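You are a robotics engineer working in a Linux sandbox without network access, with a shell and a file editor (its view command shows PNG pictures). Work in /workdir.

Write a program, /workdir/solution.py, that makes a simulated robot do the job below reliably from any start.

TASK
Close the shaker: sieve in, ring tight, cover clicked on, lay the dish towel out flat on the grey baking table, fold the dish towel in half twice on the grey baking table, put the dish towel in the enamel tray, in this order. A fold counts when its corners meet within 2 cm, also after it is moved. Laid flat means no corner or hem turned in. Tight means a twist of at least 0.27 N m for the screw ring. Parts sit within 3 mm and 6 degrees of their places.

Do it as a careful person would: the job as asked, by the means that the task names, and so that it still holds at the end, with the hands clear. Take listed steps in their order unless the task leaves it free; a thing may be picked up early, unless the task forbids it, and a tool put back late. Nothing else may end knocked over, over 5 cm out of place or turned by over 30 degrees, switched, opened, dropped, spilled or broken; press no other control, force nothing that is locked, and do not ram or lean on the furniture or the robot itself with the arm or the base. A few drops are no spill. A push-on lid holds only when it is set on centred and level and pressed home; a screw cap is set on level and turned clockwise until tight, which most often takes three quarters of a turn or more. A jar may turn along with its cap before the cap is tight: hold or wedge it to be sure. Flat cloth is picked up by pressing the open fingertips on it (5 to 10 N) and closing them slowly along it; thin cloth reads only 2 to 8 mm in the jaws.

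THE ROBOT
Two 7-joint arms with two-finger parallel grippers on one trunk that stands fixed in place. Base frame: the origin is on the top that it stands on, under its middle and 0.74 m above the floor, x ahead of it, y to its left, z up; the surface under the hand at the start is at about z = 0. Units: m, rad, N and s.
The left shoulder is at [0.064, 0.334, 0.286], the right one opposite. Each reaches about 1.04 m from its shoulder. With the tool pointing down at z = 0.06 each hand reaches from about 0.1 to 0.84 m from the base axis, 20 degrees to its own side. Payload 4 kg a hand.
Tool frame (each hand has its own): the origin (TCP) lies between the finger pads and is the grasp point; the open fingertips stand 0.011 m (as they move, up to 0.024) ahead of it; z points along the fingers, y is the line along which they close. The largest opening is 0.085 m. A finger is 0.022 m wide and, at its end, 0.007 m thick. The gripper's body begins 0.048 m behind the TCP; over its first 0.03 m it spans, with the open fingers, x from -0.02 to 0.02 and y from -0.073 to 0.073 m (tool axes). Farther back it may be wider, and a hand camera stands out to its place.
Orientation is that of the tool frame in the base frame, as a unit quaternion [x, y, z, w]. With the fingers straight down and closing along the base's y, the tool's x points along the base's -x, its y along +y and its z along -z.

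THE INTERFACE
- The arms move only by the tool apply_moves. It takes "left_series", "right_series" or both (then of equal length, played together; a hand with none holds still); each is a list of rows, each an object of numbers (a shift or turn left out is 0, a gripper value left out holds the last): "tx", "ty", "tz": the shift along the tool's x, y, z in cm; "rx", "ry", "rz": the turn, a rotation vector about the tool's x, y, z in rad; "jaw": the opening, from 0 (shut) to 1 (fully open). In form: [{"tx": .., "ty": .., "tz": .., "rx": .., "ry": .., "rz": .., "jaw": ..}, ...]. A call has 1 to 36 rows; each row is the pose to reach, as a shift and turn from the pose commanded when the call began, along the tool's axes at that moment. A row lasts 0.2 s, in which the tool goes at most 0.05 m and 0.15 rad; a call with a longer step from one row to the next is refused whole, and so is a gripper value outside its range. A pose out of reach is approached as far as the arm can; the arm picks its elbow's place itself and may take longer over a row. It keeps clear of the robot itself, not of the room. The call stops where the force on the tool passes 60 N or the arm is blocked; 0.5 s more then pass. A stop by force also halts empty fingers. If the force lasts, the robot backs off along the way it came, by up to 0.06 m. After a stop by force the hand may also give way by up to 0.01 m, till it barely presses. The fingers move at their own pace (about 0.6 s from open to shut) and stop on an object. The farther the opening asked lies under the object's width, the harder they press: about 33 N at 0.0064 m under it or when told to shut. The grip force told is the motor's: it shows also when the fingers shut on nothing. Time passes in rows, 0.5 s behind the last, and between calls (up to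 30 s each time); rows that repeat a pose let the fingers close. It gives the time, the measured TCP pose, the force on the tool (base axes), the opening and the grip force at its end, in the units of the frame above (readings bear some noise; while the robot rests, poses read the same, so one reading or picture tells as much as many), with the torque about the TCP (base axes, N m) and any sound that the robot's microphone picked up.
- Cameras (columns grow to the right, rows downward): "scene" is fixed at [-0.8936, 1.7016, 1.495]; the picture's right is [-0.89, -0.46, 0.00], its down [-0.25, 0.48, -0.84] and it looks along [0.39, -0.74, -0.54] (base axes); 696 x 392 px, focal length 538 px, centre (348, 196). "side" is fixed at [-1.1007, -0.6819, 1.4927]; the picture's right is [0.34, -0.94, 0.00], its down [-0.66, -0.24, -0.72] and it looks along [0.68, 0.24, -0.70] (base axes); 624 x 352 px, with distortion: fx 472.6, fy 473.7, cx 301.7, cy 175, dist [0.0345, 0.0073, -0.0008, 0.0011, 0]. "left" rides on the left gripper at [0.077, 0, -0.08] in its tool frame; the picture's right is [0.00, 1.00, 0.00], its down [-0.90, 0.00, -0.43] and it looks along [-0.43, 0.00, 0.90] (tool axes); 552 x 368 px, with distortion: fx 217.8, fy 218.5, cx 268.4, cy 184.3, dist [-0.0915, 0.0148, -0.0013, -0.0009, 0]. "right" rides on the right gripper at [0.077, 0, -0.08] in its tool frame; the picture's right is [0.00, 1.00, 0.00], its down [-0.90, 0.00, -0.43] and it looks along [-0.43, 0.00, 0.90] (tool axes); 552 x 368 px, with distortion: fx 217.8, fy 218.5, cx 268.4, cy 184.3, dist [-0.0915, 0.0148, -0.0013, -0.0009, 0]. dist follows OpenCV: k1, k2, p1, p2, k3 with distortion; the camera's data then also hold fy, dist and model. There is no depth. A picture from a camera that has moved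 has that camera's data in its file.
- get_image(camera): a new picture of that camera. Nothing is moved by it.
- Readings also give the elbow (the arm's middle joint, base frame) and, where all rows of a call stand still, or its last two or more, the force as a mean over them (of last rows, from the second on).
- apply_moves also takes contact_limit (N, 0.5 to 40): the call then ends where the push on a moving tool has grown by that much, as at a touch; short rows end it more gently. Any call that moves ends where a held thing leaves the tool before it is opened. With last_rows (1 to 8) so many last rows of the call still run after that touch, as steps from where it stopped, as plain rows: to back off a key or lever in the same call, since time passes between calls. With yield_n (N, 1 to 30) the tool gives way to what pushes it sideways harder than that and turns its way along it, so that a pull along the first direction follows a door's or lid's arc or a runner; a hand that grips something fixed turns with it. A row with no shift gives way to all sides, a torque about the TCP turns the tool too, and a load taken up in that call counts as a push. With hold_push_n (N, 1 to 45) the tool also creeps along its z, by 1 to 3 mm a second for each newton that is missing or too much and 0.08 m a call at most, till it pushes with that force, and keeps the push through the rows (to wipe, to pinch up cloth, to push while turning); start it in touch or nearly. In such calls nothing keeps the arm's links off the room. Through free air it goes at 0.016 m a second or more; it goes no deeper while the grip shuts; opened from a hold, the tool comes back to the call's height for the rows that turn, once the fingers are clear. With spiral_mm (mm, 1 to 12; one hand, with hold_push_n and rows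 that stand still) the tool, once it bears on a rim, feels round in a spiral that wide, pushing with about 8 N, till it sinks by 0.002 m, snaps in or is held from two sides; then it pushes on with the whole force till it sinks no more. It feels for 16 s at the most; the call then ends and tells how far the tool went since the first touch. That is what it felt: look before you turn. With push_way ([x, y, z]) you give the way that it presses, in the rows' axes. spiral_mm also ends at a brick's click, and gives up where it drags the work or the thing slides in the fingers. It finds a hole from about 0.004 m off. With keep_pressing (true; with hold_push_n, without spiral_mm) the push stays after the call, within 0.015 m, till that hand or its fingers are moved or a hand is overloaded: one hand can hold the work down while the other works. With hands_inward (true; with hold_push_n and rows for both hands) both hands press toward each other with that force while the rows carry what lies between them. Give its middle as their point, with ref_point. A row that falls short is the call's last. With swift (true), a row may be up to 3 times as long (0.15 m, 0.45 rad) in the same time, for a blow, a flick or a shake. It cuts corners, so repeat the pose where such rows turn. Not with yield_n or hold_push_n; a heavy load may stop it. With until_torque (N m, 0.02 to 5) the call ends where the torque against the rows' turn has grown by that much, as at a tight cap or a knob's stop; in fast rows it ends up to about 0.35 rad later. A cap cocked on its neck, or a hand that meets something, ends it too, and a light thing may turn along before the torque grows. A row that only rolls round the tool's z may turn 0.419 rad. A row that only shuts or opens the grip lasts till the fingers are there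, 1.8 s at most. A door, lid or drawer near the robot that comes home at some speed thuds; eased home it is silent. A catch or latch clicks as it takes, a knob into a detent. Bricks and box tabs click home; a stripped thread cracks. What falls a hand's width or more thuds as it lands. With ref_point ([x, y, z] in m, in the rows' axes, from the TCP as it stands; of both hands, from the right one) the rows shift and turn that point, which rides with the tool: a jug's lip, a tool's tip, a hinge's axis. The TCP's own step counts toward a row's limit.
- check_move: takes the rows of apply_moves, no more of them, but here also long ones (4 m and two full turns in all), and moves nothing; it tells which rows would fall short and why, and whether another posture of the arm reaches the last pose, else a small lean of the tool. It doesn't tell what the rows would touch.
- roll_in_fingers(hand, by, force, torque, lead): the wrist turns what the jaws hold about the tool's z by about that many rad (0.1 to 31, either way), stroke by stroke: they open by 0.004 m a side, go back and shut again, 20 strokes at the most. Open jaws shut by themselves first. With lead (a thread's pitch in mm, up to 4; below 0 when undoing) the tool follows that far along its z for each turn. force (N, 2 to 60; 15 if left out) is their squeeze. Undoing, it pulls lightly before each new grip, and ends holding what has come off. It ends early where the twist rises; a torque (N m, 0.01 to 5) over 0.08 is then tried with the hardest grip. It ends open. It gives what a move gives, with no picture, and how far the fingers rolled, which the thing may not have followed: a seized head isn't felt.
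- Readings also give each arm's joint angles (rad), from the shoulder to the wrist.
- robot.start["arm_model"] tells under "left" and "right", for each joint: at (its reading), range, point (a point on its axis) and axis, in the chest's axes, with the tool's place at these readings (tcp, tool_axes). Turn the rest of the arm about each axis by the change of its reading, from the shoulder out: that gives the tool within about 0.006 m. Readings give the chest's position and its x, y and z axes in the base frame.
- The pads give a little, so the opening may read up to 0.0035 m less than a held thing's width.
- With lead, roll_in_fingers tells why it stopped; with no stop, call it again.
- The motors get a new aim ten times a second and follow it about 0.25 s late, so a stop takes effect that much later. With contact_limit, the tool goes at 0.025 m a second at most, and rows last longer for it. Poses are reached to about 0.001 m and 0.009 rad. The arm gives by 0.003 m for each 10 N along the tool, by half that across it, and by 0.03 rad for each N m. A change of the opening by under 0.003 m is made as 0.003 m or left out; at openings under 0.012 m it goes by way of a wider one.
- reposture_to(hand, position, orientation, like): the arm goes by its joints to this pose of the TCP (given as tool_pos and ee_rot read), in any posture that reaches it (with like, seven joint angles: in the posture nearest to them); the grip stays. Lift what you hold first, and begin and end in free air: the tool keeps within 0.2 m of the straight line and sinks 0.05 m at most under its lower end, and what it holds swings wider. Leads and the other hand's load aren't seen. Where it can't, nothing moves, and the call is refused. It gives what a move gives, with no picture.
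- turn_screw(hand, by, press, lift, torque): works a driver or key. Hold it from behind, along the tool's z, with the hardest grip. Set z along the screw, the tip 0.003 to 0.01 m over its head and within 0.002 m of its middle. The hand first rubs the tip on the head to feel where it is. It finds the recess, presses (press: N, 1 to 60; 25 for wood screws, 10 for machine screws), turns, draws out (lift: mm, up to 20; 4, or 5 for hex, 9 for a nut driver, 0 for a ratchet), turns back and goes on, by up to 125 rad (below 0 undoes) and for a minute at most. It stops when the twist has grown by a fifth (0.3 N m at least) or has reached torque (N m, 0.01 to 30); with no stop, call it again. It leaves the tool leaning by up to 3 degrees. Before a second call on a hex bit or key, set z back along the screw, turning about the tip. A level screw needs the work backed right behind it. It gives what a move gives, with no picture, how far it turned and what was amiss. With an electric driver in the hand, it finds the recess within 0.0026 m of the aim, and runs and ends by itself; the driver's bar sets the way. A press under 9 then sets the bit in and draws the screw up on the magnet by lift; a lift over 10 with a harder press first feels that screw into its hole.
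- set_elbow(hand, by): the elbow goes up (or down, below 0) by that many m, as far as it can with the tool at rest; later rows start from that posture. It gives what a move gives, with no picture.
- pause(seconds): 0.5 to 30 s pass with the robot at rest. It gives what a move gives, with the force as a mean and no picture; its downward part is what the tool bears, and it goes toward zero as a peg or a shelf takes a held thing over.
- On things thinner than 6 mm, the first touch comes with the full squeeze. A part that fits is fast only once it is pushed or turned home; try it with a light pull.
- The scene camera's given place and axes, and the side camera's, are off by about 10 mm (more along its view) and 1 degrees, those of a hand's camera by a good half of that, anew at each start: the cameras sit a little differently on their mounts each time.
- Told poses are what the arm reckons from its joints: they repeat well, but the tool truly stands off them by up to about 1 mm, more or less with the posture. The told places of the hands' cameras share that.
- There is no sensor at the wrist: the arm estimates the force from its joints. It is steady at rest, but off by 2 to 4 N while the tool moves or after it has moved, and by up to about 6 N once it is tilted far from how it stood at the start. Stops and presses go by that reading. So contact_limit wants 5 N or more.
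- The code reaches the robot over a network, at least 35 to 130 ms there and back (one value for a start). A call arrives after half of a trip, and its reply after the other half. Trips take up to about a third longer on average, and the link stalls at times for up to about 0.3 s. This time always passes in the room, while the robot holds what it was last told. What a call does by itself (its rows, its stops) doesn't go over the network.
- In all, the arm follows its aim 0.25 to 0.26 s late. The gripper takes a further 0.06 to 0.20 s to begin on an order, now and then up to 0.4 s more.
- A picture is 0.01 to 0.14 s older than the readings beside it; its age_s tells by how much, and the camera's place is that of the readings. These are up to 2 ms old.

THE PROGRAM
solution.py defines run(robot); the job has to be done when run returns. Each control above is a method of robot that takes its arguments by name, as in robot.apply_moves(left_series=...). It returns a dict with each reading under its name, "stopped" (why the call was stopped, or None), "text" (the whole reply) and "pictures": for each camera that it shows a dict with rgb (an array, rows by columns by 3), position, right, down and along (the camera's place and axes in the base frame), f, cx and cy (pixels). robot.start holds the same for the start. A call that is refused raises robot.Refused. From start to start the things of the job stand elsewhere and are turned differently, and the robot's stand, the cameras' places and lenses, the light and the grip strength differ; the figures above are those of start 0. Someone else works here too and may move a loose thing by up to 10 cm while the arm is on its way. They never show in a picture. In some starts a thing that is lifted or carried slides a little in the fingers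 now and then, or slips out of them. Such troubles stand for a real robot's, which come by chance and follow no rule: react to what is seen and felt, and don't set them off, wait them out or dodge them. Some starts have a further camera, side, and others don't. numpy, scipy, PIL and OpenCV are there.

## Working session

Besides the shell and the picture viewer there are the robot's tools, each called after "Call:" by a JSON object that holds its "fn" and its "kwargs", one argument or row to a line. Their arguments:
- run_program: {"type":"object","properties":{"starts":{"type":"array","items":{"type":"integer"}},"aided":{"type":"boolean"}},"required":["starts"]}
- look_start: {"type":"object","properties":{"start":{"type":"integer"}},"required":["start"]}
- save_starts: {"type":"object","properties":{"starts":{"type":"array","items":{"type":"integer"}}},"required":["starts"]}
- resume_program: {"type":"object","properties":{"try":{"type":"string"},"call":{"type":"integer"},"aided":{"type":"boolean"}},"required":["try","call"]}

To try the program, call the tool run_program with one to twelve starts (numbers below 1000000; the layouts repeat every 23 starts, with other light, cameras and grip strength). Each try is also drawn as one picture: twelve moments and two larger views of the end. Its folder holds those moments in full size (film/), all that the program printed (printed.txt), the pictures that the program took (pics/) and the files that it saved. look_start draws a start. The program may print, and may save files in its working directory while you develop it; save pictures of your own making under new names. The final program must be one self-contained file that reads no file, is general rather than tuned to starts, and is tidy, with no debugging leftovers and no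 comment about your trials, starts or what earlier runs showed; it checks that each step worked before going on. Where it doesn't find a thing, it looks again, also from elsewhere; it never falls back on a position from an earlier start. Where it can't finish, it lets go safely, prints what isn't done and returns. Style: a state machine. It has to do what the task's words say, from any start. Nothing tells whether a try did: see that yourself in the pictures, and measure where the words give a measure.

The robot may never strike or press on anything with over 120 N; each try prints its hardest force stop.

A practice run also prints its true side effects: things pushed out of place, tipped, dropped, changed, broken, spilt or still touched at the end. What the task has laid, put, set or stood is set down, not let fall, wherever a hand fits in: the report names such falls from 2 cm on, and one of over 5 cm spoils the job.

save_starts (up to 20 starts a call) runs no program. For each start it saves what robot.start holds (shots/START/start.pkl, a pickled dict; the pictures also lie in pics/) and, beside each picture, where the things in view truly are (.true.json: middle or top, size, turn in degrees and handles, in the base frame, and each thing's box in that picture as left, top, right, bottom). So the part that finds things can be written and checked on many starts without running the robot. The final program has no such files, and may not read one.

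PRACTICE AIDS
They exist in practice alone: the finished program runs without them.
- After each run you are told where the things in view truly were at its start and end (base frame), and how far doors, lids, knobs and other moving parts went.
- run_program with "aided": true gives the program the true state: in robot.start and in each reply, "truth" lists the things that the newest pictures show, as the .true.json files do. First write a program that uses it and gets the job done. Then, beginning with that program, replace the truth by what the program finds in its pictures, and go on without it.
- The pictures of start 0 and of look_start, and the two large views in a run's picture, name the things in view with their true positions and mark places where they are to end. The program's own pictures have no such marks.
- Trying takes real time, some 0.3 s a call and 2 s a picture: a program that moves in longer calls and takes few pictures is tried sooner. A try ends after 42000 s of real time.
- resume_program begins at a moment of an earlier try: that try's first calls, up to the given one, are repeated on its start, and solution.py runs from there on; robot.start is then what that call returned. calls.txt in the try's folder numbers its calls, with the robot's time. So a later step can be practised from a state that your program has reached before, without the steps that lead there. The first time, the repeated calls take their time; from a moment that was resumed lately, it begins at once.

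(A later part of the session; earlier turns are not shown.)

```bash
cd /workdir; tail -12 runs/029_start8/log.txt | head -7| cut -c1-200; grep -v ' pic ' runs/029_start16/log.txt | sed "s/'centre': //g; s/'tilt': //g; s/, 'yaw'//g" | grep -v "stopped in row.*as was asked" | cut -c1-190 | awk 'NR>8' | head -150
```

```text
  File "solution.py", line 908, in mount
    self.set_on(part, self.fetch(part), lands)
                      ~~~~~~~~~~^^^^^^
  File "solution.py", line 872, in fetch
    held = self.pick(part)
  File "solution.py", line 826, in pick
    self.check_hold(part)
20 apply t=31.8(5) l [0.3547, 0.1308, 0.1194] F[1.3, -0.3, -1.7] w0.0853
calibrate [-0.0108, 0.0021, 0.0078, -0.0128, 0.0048, -0.0029, 0.1356, 0.1609, -0.0027, 0.1194, 0.0994] 0.7067
23 apply t=34.9(9) l [0.4497, 0.4006, 0.2505] F[0.1, -0.4, 0.8] w0.0853
can [0.1956, 0.1259, 0.012] 0.74058616
search ring [0.0152, 0.2068, 0.0108] [-0.3808, -0.0054, 0.9246] score 0.67 next 0.07 share 0.89
search cover [0.2598, 0.2148, 0.0092] [0.4011, -0.0039, 0.916] score 0.72 next 0.27 share 0.99
search sieve [0.1307, 0.2191, 0.0117] [-0.0, 0.0001, 1.0] score 0.70 next 0.35 share 1.00
grip plan sieve cost 0.03 z [0.1103, 0.4114, -0.9048] x [0.2342, 0.874, 0.4259] room 0.0108
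26 apply t=40.4(6) r [0.1287, 0.215, 0.0885] F[1.3, 1.4, 1.6] w0.0623
hover sieve [0.1304, 0.2185, 0.0116] score 0.50 share 1.00 true [0.13, 0.218, 0.022]
28 apply t=41.4(2) r [0.1301, 0.2157, 0.0652] F[3.1, 0.4, 2.2] w0.0620
29 apply t=43.5(7) r [0.1298, 0.2139, 0.0436] F[2.5, 1.9, 1.3] w0.0620
30 apply t=44.9(8) r [0.1291, 0.2157, 0.0451] F[2.5, 0.9, 1.5] w0.0409
31 apply t=46.2(6) r [0.1305, 0.2155, 0.1747] F[1.4, -0.1, 2.0] w0.0409
32 apply t=48.2(10) r [0.1497, 0.0796, 0.157] F[0.2, -0.3, 1.5] w0.0409
held sieve [-0.0119, 0.0007, 0.0317] was [-0.0115, 0.0, 0.0317] [0.4259, 0.0002, -0.9048] 0.96
sight can [0.1953, 0.1253, 0.0117] score 0.63 share 1.00 true [0.195, 0.125, 0.055]
34 apply t=49.6(4) r [0.193, 0.1254, 0.1378] F[0.3, -1.3, 3.6] w0.0409
35 apply t=50.6(4) r [0.1933, 0.1231, 0.1378] F[-0.3, -0.7, 2.7] w0.0409
36 apply t=51.6(6) r [0.1923, 0.1234, 0.1379] F[-0.3, -0.4, 2.3] w0.0409
37 apply t=53.6(11) r [0.1929, 0.1248, 0.1239] F[0.2, -2.0, 2.1] w0.0409
set sieve True short -0.0009 off [0.0001, 0.0009] true {[0.195, 0.126, 0.101]: 80.0, 0} {[0.195, 0.125, 0.055]: -90.0, 0}
38 apply t=55.8(6) r [0.1928, 0.1241, 0.1756] F[1.6, -0.8, -0.1] w0.0542
40 apply t=56.7(3) r [0.1667, 0.0972, 0.1765] F[0.4, -1.4, 0.4] w0.0853
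sits sieve [0.0001, 0.0013, 0.0004] 0.9792 true {[0.195, 0.126, 0.101]: 80.0, 0} {[0.195, 0.125, 0.055]: -90.0, 0}
42 check right hand would fall short: row 4, 5, 6, 7, 8, 9, 10 (row 4: the arm would meet the robot's body; short by 0.02 m and 0.087 rad; another posture of t
43 check right hand would fall short: row 3, 4, 5, 6, 7, 8, 9, 10 (row 3: the arm would meet the robot's body; short by 0.022 m and 0.07 rad; another posture o
44 check right hand would fall short: row 3, 4, 5, 6, 7, 8 (row 3: the arm would meet the robot's body; short by 0.029 m and 0.087 rad; another posture of the 
45 check right hand would fall short: row 3, 4, 5, 6, 7, 8 (row 3: the arm would meet the robot's body; short by 0.049 m and 0.122 rad; another posture of the 
46 check right hand would fall short: row 9 (row 9: the arm would meet the robot's body; short by 0.012 m and 0.07 rad; another posture of the arm reaches the 
47 check right hand would fall short: row 3, 4, 5, 6, 7 (row 3: the arm would meet the robot's body; short by 0.043 m and 0.087 rad; another posture of the arm
grip plan ring cost 0.87 z [0.0032, 0.2183, -0.9759] x [-0.8872, 0.4509, 0.0979] room 0.0192
49 apply t=62.1(18) r [-0.0096, 0.2046, 0.0734] F[0.8, 0.3, 1.3] w0.0853
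hover ring [0.0147, 0.2067, 0.0111] score 0.63 share 1.00 true [0.012, 0.205, 0.019]
51 apply t=63.1(2) r [-0.0001, 0.2054, 0.0513] F[-0.4, 0.2, 0.8] w0.0853
52 apply t=65.3(5) r [0.0081, 0.2063, 0.0329] F[-1.0, -1.0, 0.5] w0.0853
53 apply t=67.7(9) r [0.008, 0.2055, 0.032] F[-0.6, -1.4, 0.0] w0.0601
54 apply t=69.3(7) r [-0.0097, 0.1788, 0.1747] F[1.4, 0.1, 1.9] w0.0601
55 apply t=72.3(19) r [0.1857, 0.122, 0.1756] F[-0.1, 0.1, 0.6] w0.0601
57 apply t=74.6(10) r [0.0951, 0.2081, 0.0411] F[0.3, 0.3, 1.0] w0.0601
58 apply t=76.2(8) r [0.0952, 0.2082, 0.0338] F[0.6, -1.1, 2.1] w0.0601
59 apply t=78.9(7) r [0.0953, 0.2086, 0.1753] F[0.7, -1.5, -1.4] w0.0756
grip plan ring cost 0.03 z [0.1102, 0.4114, -0.9048] x [0.2342, 0.8739, 0.4259] room 0.0161
61 apply t=80.8(4) r [0.0955, 0.2083, 0.079] F[0.8, -1.0, 1.9] w0.0837
hover ring [0.096, 0.2099, 0.0119] score 0.59 share 1.00 true [0.096, 0.209, 0.02]
63 apply t=81.8(2) r [0.0947, 0.2086, 0.0546] F[0.4, 0.1, 2.2] w0.0837
64 apply t=83.9(5) r [0.0961, 0.2078, 0.0337] F[-0.5, 0.5, 1.3] w0.0831
65 apply t=86.0(14) r [0.0957, 0.2078, 0.0339] F[-0.7, 0.6, 1.5] w0.0608
66 apply t=87.6(11) r [0.0945, 0.2095, 0.1759] F[1.3, -0.2, 0.9] w0.0608
67 apply t=89.6(7) r [0.1509, 0.0795, 0.1455] F[1.9, -1.6, 0.3] w0.0608
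held ring [-0.0077, 0.0005, 0.0211] was [-0.0075, -0.0, 0.0208] [0.4245, 0.0011, -0.9054] 1.0
sight sieve [0.1954, 0.1261, 0.0912] score 0.59 share 0.96 true [0.195, 0.125, 0.055]
69 apply t=91.0(5) r [0.1929, 0.126, 0.1384] F[1.6, -0.7, -0.9] w0.0608
70 apply t=92.0(3) r [0.193, 0.1245, 0.1383] F[1.7, -0.2, -1.0] w0.0608
71 apply t=93.0(3) r [0.1949, 0.1245, 0.1391] F[2.1, -0.3, -0.5] w0.0608
72 apply t=95.4(10) r [0.1932, 0.1254, 0.1135] F[2.1, -1.7, 0.7] w0.0608
set ring True short -0.0004 off [-0.0004, 0.0004] true {[0.195, 0.126, 0.099]: 163.0, 0} {[0.195, 0.126, 0.055]: -90.0, 0}
73 apply t=97.4(5) r [0.1931, 0.1252, 0.1755] F[1.8, -0.4, 2.1] w0.0747
75 apply t=98.8(2) r [0.1673, 0.0985, 0.1762] F[1.5, -0.7, 0.9] w0.0849
sits ring [-0.0005, 0.0007, -0.0002] 1.0 true {[0.195, 0.126, 0.099]: 163.0, 0} {[0.195, 0.126, 0.055]: -90.0, 0}
77 apply t=100.7(4) r [0.1673, 0.0984, 0.1947] F[1.2, -1.4, -0.4] w0.0849
79 apply t=103.3(4) l [0.3653, 0.1561, 0.1521] F[0.8, -0.1, -1.1] w0.0853
81 apply t=105.8(4) l [0.2614, 0.1058, 0.0487] F[2.1, -0.1, 0.2] w0.0853
82 apply t=110.2(8) l [0.1995, 0.1244, 0.0457] F[1.1, -0.9, -2.2] w0.0853
83 apply t=113.2(13) l [0.1989, 0.1254, 0.0459] F[1.6, -3.0, -0.3] w0.0549
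sight ring [0.1944, 0.1272, 0.0875] score 0.62 share 0.62 true [0.194, 0.127, 0.055]
85 apply t=115.0(9) r [0.1946, 0.1273, 0.1113] F[0.4, -1.9, 0.6] w0.0781
86 apply t=116.0(5) r [0.1948, 0.1269, 0.1095] F[0.3, -1.0, 1.2] w0.0781
87 apply t=116.9(5) r [0.1938, 0.1266, 0.1106] F[0.5, -0.4, 1.0] w0.0781
88 roll_ t=178.8(339) r [0.1933, 0.1283, 0.1066] F[0.4, -1.4, -0.1] w0.0753
    | fingers rolled: 9.599
    | strokes: 6
    | stopped: the twist at the wrist rose to the torque asked for
true {[0.193, 0.127, 0.094]: -30.0, 0} {[0.193, 0.127, 0.055]: -95.0, 0}
89 apply t=180.3(7) r [0.194, 0.1271, 0.1757] F[0.7, -0.8, 1.2] w0.0800
91 apply t=182.4(5) l [0.1987, 0.1254, 0.0458] F[1.3, -1.0, -2.9] w0.0853
92 apply t=183.8(3) l [0.2947, 0.095, 0.0966] F[0.1, 0.2, -1.6] w0.0853
94 apply t=187.1(6) l [0.4516, 0.4001, 0.2499] F[1.6, 0.4, -1.9] w0.0853
grip plan cover cost 0.44 z [0.0273, 0.0039, -0.9996] x [0.9996, -0.0009, 0.0273] room 0.015
96 apply t=193.1(12) r [0.2852, 0.2139, 0.0743] F[1.8, 0.1, 1.4] w0.0713
hover cover [0.2605, 0.2146, 0.0091] score 0.39 share 0.98 true [0.263, 0.214, 0.016]
98 apply t=194.1(2) r [0.2759, 0.2152, 0.0518] F[0.8, -0.1, 2.1] w0.0713
99 apply t=196.3(7) r [0.2681, 0.2139, 0.0324] F[0.6, 0.8, 0.7] w0.0713
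100 apply t=198.0(6) r [0.2679, 0.2149, 0.0338] F[0.4, 0.3, 0.2] w0.0484
101 apply t=199.7(8) r [0.2852, 0.2149, 0.1751] F[0.4, -0.1, 1.6] w0.0484
102 apply t=202.9(11) r [0.1844, 0.1211, 0.1743] F[1.6, 0.5, 2.0] w0.0484
104 apply t=205.3(11) r [0.096, 0.208, 0.0454] F[-1.4, -0.9, 0.9] w0.0484
105 apply t=207.2(10) r [0.0959, 0.2086, 0.037] F[-1.3, 0.4, 1.4] w0.0484
106 apply t=209.8(7) r [0.0958, 0.2083, 0.1746] F[0.2, -1.0, 1.5] w0.0635
grip plan cover cost 0.03 z [0.1102, 0.4114, -0.9048] x [0.2342, 0.8739, 0.4259] room 0.0158
108 apply t=211.8(5) r [0.0943, 0.2085, 0.082] F[0.6, -2.5, 0.0] w0.0716
hover cover [0.0965, 0.211, 0.0118] score 0.56 share 1.00 true [0.097, 0.21, 0.019]
110 apply t=212.8(1) r [0.0961, 0.2082, 0.0576] F[1.1, 0.1, 1.1] w0.0716
111 apply t=214.9(3) r [0.096, 0.2075, 0.0362] F[1.7, -1.0, 1.2] w0.0716
112 apply t=217.2(5) r [0.096, 0.2087, 0.0368] F[1.4, -0.5, 0.7] w0.0487
113 apply t=218.8(4) r [0.0939, 0.2072, 0.1755] F[1.9, -0.3, 0.7] w0.0487
114 apply t=220.8(7) r [0.1492, 0.0812, 0.1485] F[0.2, -0.7, 0.7] w0.0487
held cover [-0.0076, 0.001, 0.023] was [-0.0085, -0.0, 0.0237] [0.4263, 0.0006, -0.9046] 0.9355
sight ring [0.1931, 0.1276, 0.0868] score 0.63 share 1.00 true [0.193, 0.127, 0.055]
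116 apply t=222.4(5) r [0.1904, 0.127, 0.1394] F[0.1, 0.7, 2.0] w0.0487
117 apply t=223.4(2) r [0.1902, 0.1264, 0.1402] F[0.3, 1.1, 1.8] w0.0487
118 apply t=225.5(9) r [0.1906, 0.1262, 0.1302] F[-0.1, 0.3, 1.0] w0.0487
set cover True short -0.0024 off [0.0003, 0.0] true {[0.193, 0.127, 0.113]: 72.0, 1} {[0.193, 0.127, 0.055]: -95.0, 0}
119 apply t=227.3(6) r [0.1897, 0.1257, 0.1748] F[0.7, -0.4, 1.8] w0.0629
121 apply t=228.7(3) r [0.1656, 0.0996, 0.1768] F[1.6, 0.3, 0.1] w0.0853
sits cover [-0.0003, -0.0001, -0.0028] 1.0 true {[0.193, 0.127, 0.113]: 72.0, 1} {[0.193, 0.127, 0.055]: -95.0, 0}
123 apply t=230.6(3) r [0.1649, 0.0997, 0.1949] F[1.6, -1.7, 1.5] w0.0853
125 apply t=233.1(4) l [0.363, 0.1573, 0.1516] F[1.3, 1.2, -1.6] w0.0853
127 apply t=235.0(3) l [0.2621, 0.1269, 0.0485] F[-0.8, -1.8, 0.0] w0.0853
128 apply t=239.4(11) l [0.1978, 0.1277, 0.046] F[2.1, 0.1, -0.4] w0.0853
129 apply t=241.4(6) l [0.1969, 0.1275, 0.0458] F[2.1, 0.0, -2.4] w0.0552
130 apply t=242.6(6) r [0.1936, 0.1277, 0.1519] F[-1.1, -0.6, -0.2] w0.0164
131 apply t=244.3(8) r [0.1936, 0.1276, 0.1428] F[-1.7, -0.2, 1.5] w0.0164
132 apply t=246.1(11) r [0.1938, 0.1284, 0.1393] F[-2.1, -4.2, 19.6] w0.0167
133 apply t=248.4(17) r [0.194, 0.1298, 0.1387] F[-2.1, -7.7, 37.1] w0.0155
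134 apply t=250.2(12) r [0.1938, 0.1299, 0.1378] F[-2.5, -9.0, 45.2] w0.0161
    | heard: snap
135 apply t=251.2(5) r [0.1931, 0.1278, 0.1512] F[0.7, -0.7, 1.1] w0.0149
    | stopped in row 1 (right hand): the held thing left the tool; the commanded pose is now the measured one
Traceback (most recent call last):
  File "solution.py", line 1023, in run
    s.prepare(); s.put_sieve_in(); s.screw_ring_on(); s.click_cover_on(); print('done')
                                                      ~~~~~~~~~~~~~~~~^^
  File "solution.py", line 996, in click_cover_on
    arms.move('right', to(at_height(arms.place('right'), self.CARRY)))
    ~~~~~~~~~^^^^^^^^^^^^^^^^^^^^^^^^^^^^^^^^^^^^^^^^^^^^^^^^^^^^^^^^^
  File "solution.py", line 226, in move
    return self.go(*[{hand: key} for key in keys], **options)
           ~~~~~~~^^^^^^^^^^^^^^^^^^^^^^^^^^^^^^^^^^^^^^^^^^^
  File "solution.py", line 220, in go
    raise Failed(reply['stopped'])
<run_path>.Failed: stopped in row 1 (right hand): the held thing left the tool; the commanded pose is now the measured one
```

```bash
cd /workdir; ls; ls src dev; wc -l src/*.py dev/*.py; cat src/a_base.py
```

```text
dev
pics
runs
shots
solution.py
src
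start0
v
dev:
build.py
geo.py
hooks.py
lib0.py
lib1.py
lib2.py
mont.py
off.py
t.py
t1.py
t_const.py
t_parts.py
t_parts2.py
top.py

src:
a_base.py
b_view.py
c_parts.py
d_shaker.py
  262 src/a_base.py
  158 src/b_view.py
  193 src/c_parts.py
  393 src/d_shaker.py
   13 dev/build.py
   19 dev/geo.py
   10 dev/hooks.py
   60 dev/lib0.py
  127 dev/lib1.py
  156 dev/lib2.py
   17 dev/mont.py
    9 dev/off.py
    7 dev/t.py
   12 dev/t1.py
   25 dev/t_const.py
   11 dev/t_parts.py
   17 dev/t_parts2.py
   21 dev/top.py
 1510 total
"""Close a shaker, then lay out, fold and put away a dish towel, with two arms and their hand cameras."""
import math
import os, pickle, time  # DEV

import cv2
import numpy as np
from scipy.optimize import least_squares
from scipy.spatial.transform import Rotation as Rot

PI = math.pi
X, Y, Z = np.eye(3)
HANDS = ('left', 'right')
SIDE = {'left': 1, 'right': -1}
OTHER = {'left': 'right', 'right': 'left'}
SHOULDER = {h: np.array([0.06, 0.33 * SIDE[h], 0.286]) for h in HANDS}
OPEN = 0.085                    # widest opening of the jaws
LOOK_DOWN = 0.44                # pitch of a hand whose camera looks straight down
WALL_X, WALL_Y = 0.73, -0.925
CUPBOARD_X, CUPBOARD_Z = 0.405, 0.745
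_log = []  # DEV
def say(*a):  # DEV
    if not _log: _log.append(open('log.txt', 'a', buffering=1))  # DEV
    print(*[np.round(x, 4).tolist() if isinstance(x, (np.ndarray, float)) else x for x in a], file=_log[0])  # DEV


class Failed(Exception):
    """A step did not work out; the state machine decides what follows."""


# ---------------------------------------------------------------- geometry

def vec(*values):
    return np.array(values, float)


def norm(v):
    return np.linalg.norm(v, axis=-1)


def unit(v):
    return np.asarray(v, float) / np.maximum(norm(v), 1e-12)[..., None]


def turned(rotvec):
    return Rot.from_rotvec(rotvec).as_matrix()


def at_height(p, z):
    return vec(p[0], p[1], z)


def heading(v):
    return math.atan2(v[1], v[0])


def wrapped(angle, period=2 * PI):
    return (angle + period / 2) % period - period / 2


def down(yaw, pitch=0.0):
    """Fingers down. At yaw pi the camera is on the +x side; pitch leans the fingers toward the camera."""
    return turned(Z * yaw) @ np.diag([-1.0, 1.0, -1.0]) @ turned(Y * pitch)


def inward(hand, pitch, swing=0.0):
    """Fingers leaning toward the other arm with the camera beneath; swing points them toward +x."""
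    return down(PI + SIDE[hand] * (PI / 2 + swing), -pitch)


def tip_ahead(width):
    """How far the fingertips stand ahead of the TCP at an opening."""
    return 0.011 + 0.013 * (1 - (width / OPEN) ** 2)


def to(position=None, axes=None, width=None):
    """One hand's part of a key pose; what is left out stays as it is."""
    return None if position is None else np.array(position, float), axes, width


def hand_spheres(position, axes, width):
    """Centres and radii of spheres that stand for the fingers, the gripper, its camera and the wrist."""
    tip, half = tip_ahead(width), width / 2
    finger = [(half + 0.0035, tip - 0.003, 0.003), (half + 0.005, tip - 0.016, 0.005),
              (half + 0.009, tip - 0.034, 0.008), (0.6 * half + 0.036, -0.06, 0.013)]
    balls = [(x * max(0.004, 0.011 - r), y * s, z, r) for y, z, r in finger for x in (-1, 1) for s in (-1, 1)]
    balls += [(0, 0, -0.075, 0.03), (0, 0, -0.11, 0.042), (0, 0, -0.2, 0.05), (0, 0, -0.31, 0.055),
              (0.077, 0, -0.085, 0.025), (0.06, 0, -0.17, 0.04)]
    balls = np.array(balls)
    return position + balls[:, :3] @ axes.T, balls[:, 3]


def room_clearance(position, axes):
    """Distance of a hand's body from the table, the walls and the cupboard."""
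    centres, radii = hand_spheres(position, axes, 0.04)
    x, y, z = centres[-10:].T
    cupboard = np.hypot(np.maximum(CUPBOARD_X - x, 0), np.maximum(CUPBOARD_Z - z, 0))
    return (np.min([cupboard, WALL_X - x, y - WALL_Y, z], axis=0) - radii[-10:]).min()


# ---------------------------------------------------------------- motion

class Chain:
    """Kinematics of one arm, used to choose plain elbow-up postures."""

    def __init__(self, start, hand):
        model, chest = start['arm_model'][hand], np.array(start['chest position'])
        self.at, self.range = np.array(model['at']), np.array(model['range'])
        self.points, self.axes = np.array(model['point']) + chest, unit(model['axis'])
        self.tcp = np.array(model['tcp']) + chest
        self.tool = Rot.from_matrix(np.array(model['tool_axes']).T).as_matrix()

    def forward(self, joints):
        axes, shift = np.eye(3), np.zeros(3)
        for point, step in zip(self.points, turned(self.axes * (joints - self.at)[:, None])):
            shift, axes = shift + axes @ (point - step @ point), axes @ step
        return axes @ self.tcp + shift, axes @ self.tool

    def posture(self, position, axes):
        def misfit(joints):
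            p, r = self.forward(joints)
            return np.r_[(p - position) * 10, Rot.from_matrix(r.T @ axes).as_rotvec() * 3,
                         joints * [0, 0.002, 0.02, 0, 0.004, 0, 0.002]]

        low, high = self.range[:, 0] + 0.05, self.range[:, 1] - 0.05
        low[5] = 0.05
        base = heading(position - self.points[0]) * self.axes[0][2]
        seeds = [np.clip([base, 0.5, 0, 1.6, 0, 1.0, roll], low + 0.01, high - 0.01) for roll in (0, 2, -2)]
        return min((least_squares(misfit, q, bounds=(low, high)) for q in seeds), key=lambda fit: fit.cost).x


class Arms:
    """Moves both hands through key poses given in the base frame, and keeps the newest readings."""

    def __init__(self, robot):
        self.robot, self.reading = robot, robot.start
        self.calls, self.truth = 0, robot.start.get('truth')  # DEV
        if 'arm_model' not in robot.start: robot.start['arm_model'] = pickle.load(open('/workdir/shots/0/start.pkl', 'rb'))['arm_model']; robot.start.setdefault('chest position', [0, 0, 0.2858])  # DEV
        self.chain = {h: Chain(robot.start, h) for h in HANDS}

    def place(self, hand):
        return np.array(self.reading[hand + '_tool_pos'])

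    def axes(self, hand):
        return Rot.from_quat(self.reading[hand + '_ee_rot']).as_matrix()

    def width(self, hand):
        return self.reading[hand + '_gripper_width']

    def force(self, hand):
        return np.array(self.reading[hand + '_force'])

    def call(self, control, **arguments):
        t0 = time.time(); self.calls += 1  # DEV
        try:
            reply = getattr(self.robot, control)(**arguments)
        except self.robot.Refused as refusal:
            say(self.calls, control, 'REFUSED', refusal)  # DEV
            raise Failed(f'{control} was refused: {refusal}') from None
        if 'left_tool_pos' in reply:
            self.reading = reply
            say(self.calls, control[:5], 't=%.1f(%d)' % (reply['time'], time.time() - t0), *['%s %s F%s w%.4f' % (h[0], np.round(self.place(h), 4).tolist(), reply[h + '_force'], self.width(h)) for h in HANDS if h + '_series' in arguments or arguments.get('hand') == h])  # DEV
            [say('    |', l[:200]) for l in reply['text'].split('\n') if not l.startswith(('time:', 'left_', 'right_', 'chest', 'left joints', 'right joints', 'stops so'))]  # DEV
        if control == 'check_move' and 'short' in reply['text']: say(self.calls, 'check', reply['text'][:150])  # DEV
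        if reply.get('truth'): self.truth = reply['truth']  # DEV
        return reply

    def series(self, hand, poses):
        """Rows for apply_moves that lead through these poses."""
        origin, frame = self.place(hand), self.axes(hand)
        rows = []
        for position, axes, width in poses:
            change = np.r_[frame.T @ (position - origin) * 100, Rot.from_matrix(frame.T @ axes).as_rotvec()]
            rows.append(dict(zip(('tx', 'ty', 'tz', 'rx', 'ry', 'rz'), change.tolist())))
            if width is not None:
                rows[-1]['jaw'] = float(np.clip(width / OPEN, 0, 1))
        return rows

    def path(self, keys, step, soft):
        """One pose per row and hand. Corners are rounded over `soft` rows, else the ends are eased."""
        hands = [h for h in HANDS if any(h in key for key in keys)]
        now = {h: (self.place(h), self.axes(h)) for h in hands}
        poses = {h: [] for h in hands}
        for index, key in enumerate(keys):
            legs, count = {}, key.get('rows', 1)
            for h in hands:
                (p, r), (q, s, width) = now[h], key.get(h, to())
                now[h] = q, s = p if q is None else q, r if s is None else s
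                legs[h] = p, r, q - p, Rot.from_matrix(r.T @ s).as_rotvec(), width
                count = max(count, math.ceil(max(norm(q - p) / step, norm(legs[h][3]) / 0.135)))
            shares = [1.0] * count
            if not soft and count >= 3 and index == len(keys) - 1:
                shares[-1:] = [0.7, 0.3]
            if not soft and count >= 3 and index == 0:
                shares[:1] = [0.3, 0.7]
            for u in np.cumsum(shares) / sum(shares):
                for h, (p, r, shift, turn, width) in legs.items():
                    poses[h].append((p + shift * u, r @ turned(turn * u), width))
        for h in hands if soft else ():
            padded = [(self.place(h), self.axes(h), None)] * (soft - 1) + poses[h] + poses[h][-1:] * (soft - 1)
            windows = [padded[i:i + soft] for i in range(len(padded) - soft + 1)]
            poses[h] = [(np.mean([p for p, _, _ in w], axis=0),
                         Rot.from_matrix([r for _, r, _ in w]).mean().as_matrix(), w[0][2]) for w in windows]
        return poses

    def go(self, *keys, step=0.046, soft=0, **options):
        """Move through key poses, each a dict of hand: to(...), with 'rows' for its least duration."""
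        poses = self.path(keys, step, soft)
        for h, rows in poses.items():
            least = min(0.008, room_clearance(self.place(h), self.axes(h)) - 0.002)
            if min(room_clearance(p, r) for p, r, _ in rows) < least:
                raise Failed(f'the {h} hand would come too near the furniture')
        count = len(next(iter(poses.values())))
        size = math.ceil(count / math.ceil(count / 36))
        for first in range(0, count, size):
            rows = {h + '_series': self.series(h, poses[h][first:first + size]) for h in poses}
            reply = self.call('apply_moves', **rows, **options)
            if 'out of reach' in reply['text']:
                raise Failed('a pose was out of reach')
            if reply['stopped'] and 'as was asked' not in reply['text']:
                raise Failed(reply['stopped'])
            if reply['stopped']:
                break
        return reply

    def move(self, hand, *keys, **options):
        return self.go(*[{hand: key} for key in keys], **options)

    def grip(self, hand, width, rows=2):
        return self.go({hand: to(width=width), 'rows': rows})

    def settle(self, hand, position, axes):
        """Take out what is left of the arm's following error."""
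        for _ in range(2):
            if norm(self.place(hand) - position) > 0.0004:
                self.go({hand: to(position, axes), 'rows': 2})

    def feel(self, hand, shift, limit=6):
        """Move slowly until the hand or its load touches something; tells whether it did."""
        return bool(self.move(hand, to(self.place(hand) + shift), step=0.004, contact_limit=limit)['stopped'])

    def reaches(self, hand, *keys):
        poses = self.path([{hand: key} for key in keys], 1.0, 0)[hand]
        if min(room_clearance(p, r) for p, r, _ in poses) < 0.008:
            return False
        poses = poses[::-1][::math.ceil(len(poses) / 12)][::-1] if len(poses) > 36 else poses
        return 'fall short' not in self.call('check_move', **{hand + '_series': self.series(hand, poses)})['text']

    def reposture(self, hand, position, axes):
        position = np.array(position, float)
        self.call('reposture_to', hand=hand, position=position.tolist(),
                  orientation=Rot.from_matrix(axes).as_quat().tolist(),
                  like=self.chain[hand].posture(position, axes).tolist())

    def travel(self, hand, position, axes, width=None):
        """Go through free air: straight if the arm can, else by its joints."""
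        if self.reaches(hand, to(position, axes, width)):
            self.move(hand, to(position, axes, width))
        else:
            self.reposture(hand, position, axes)
            if width is not None:
                self.grip(hand, width)
```

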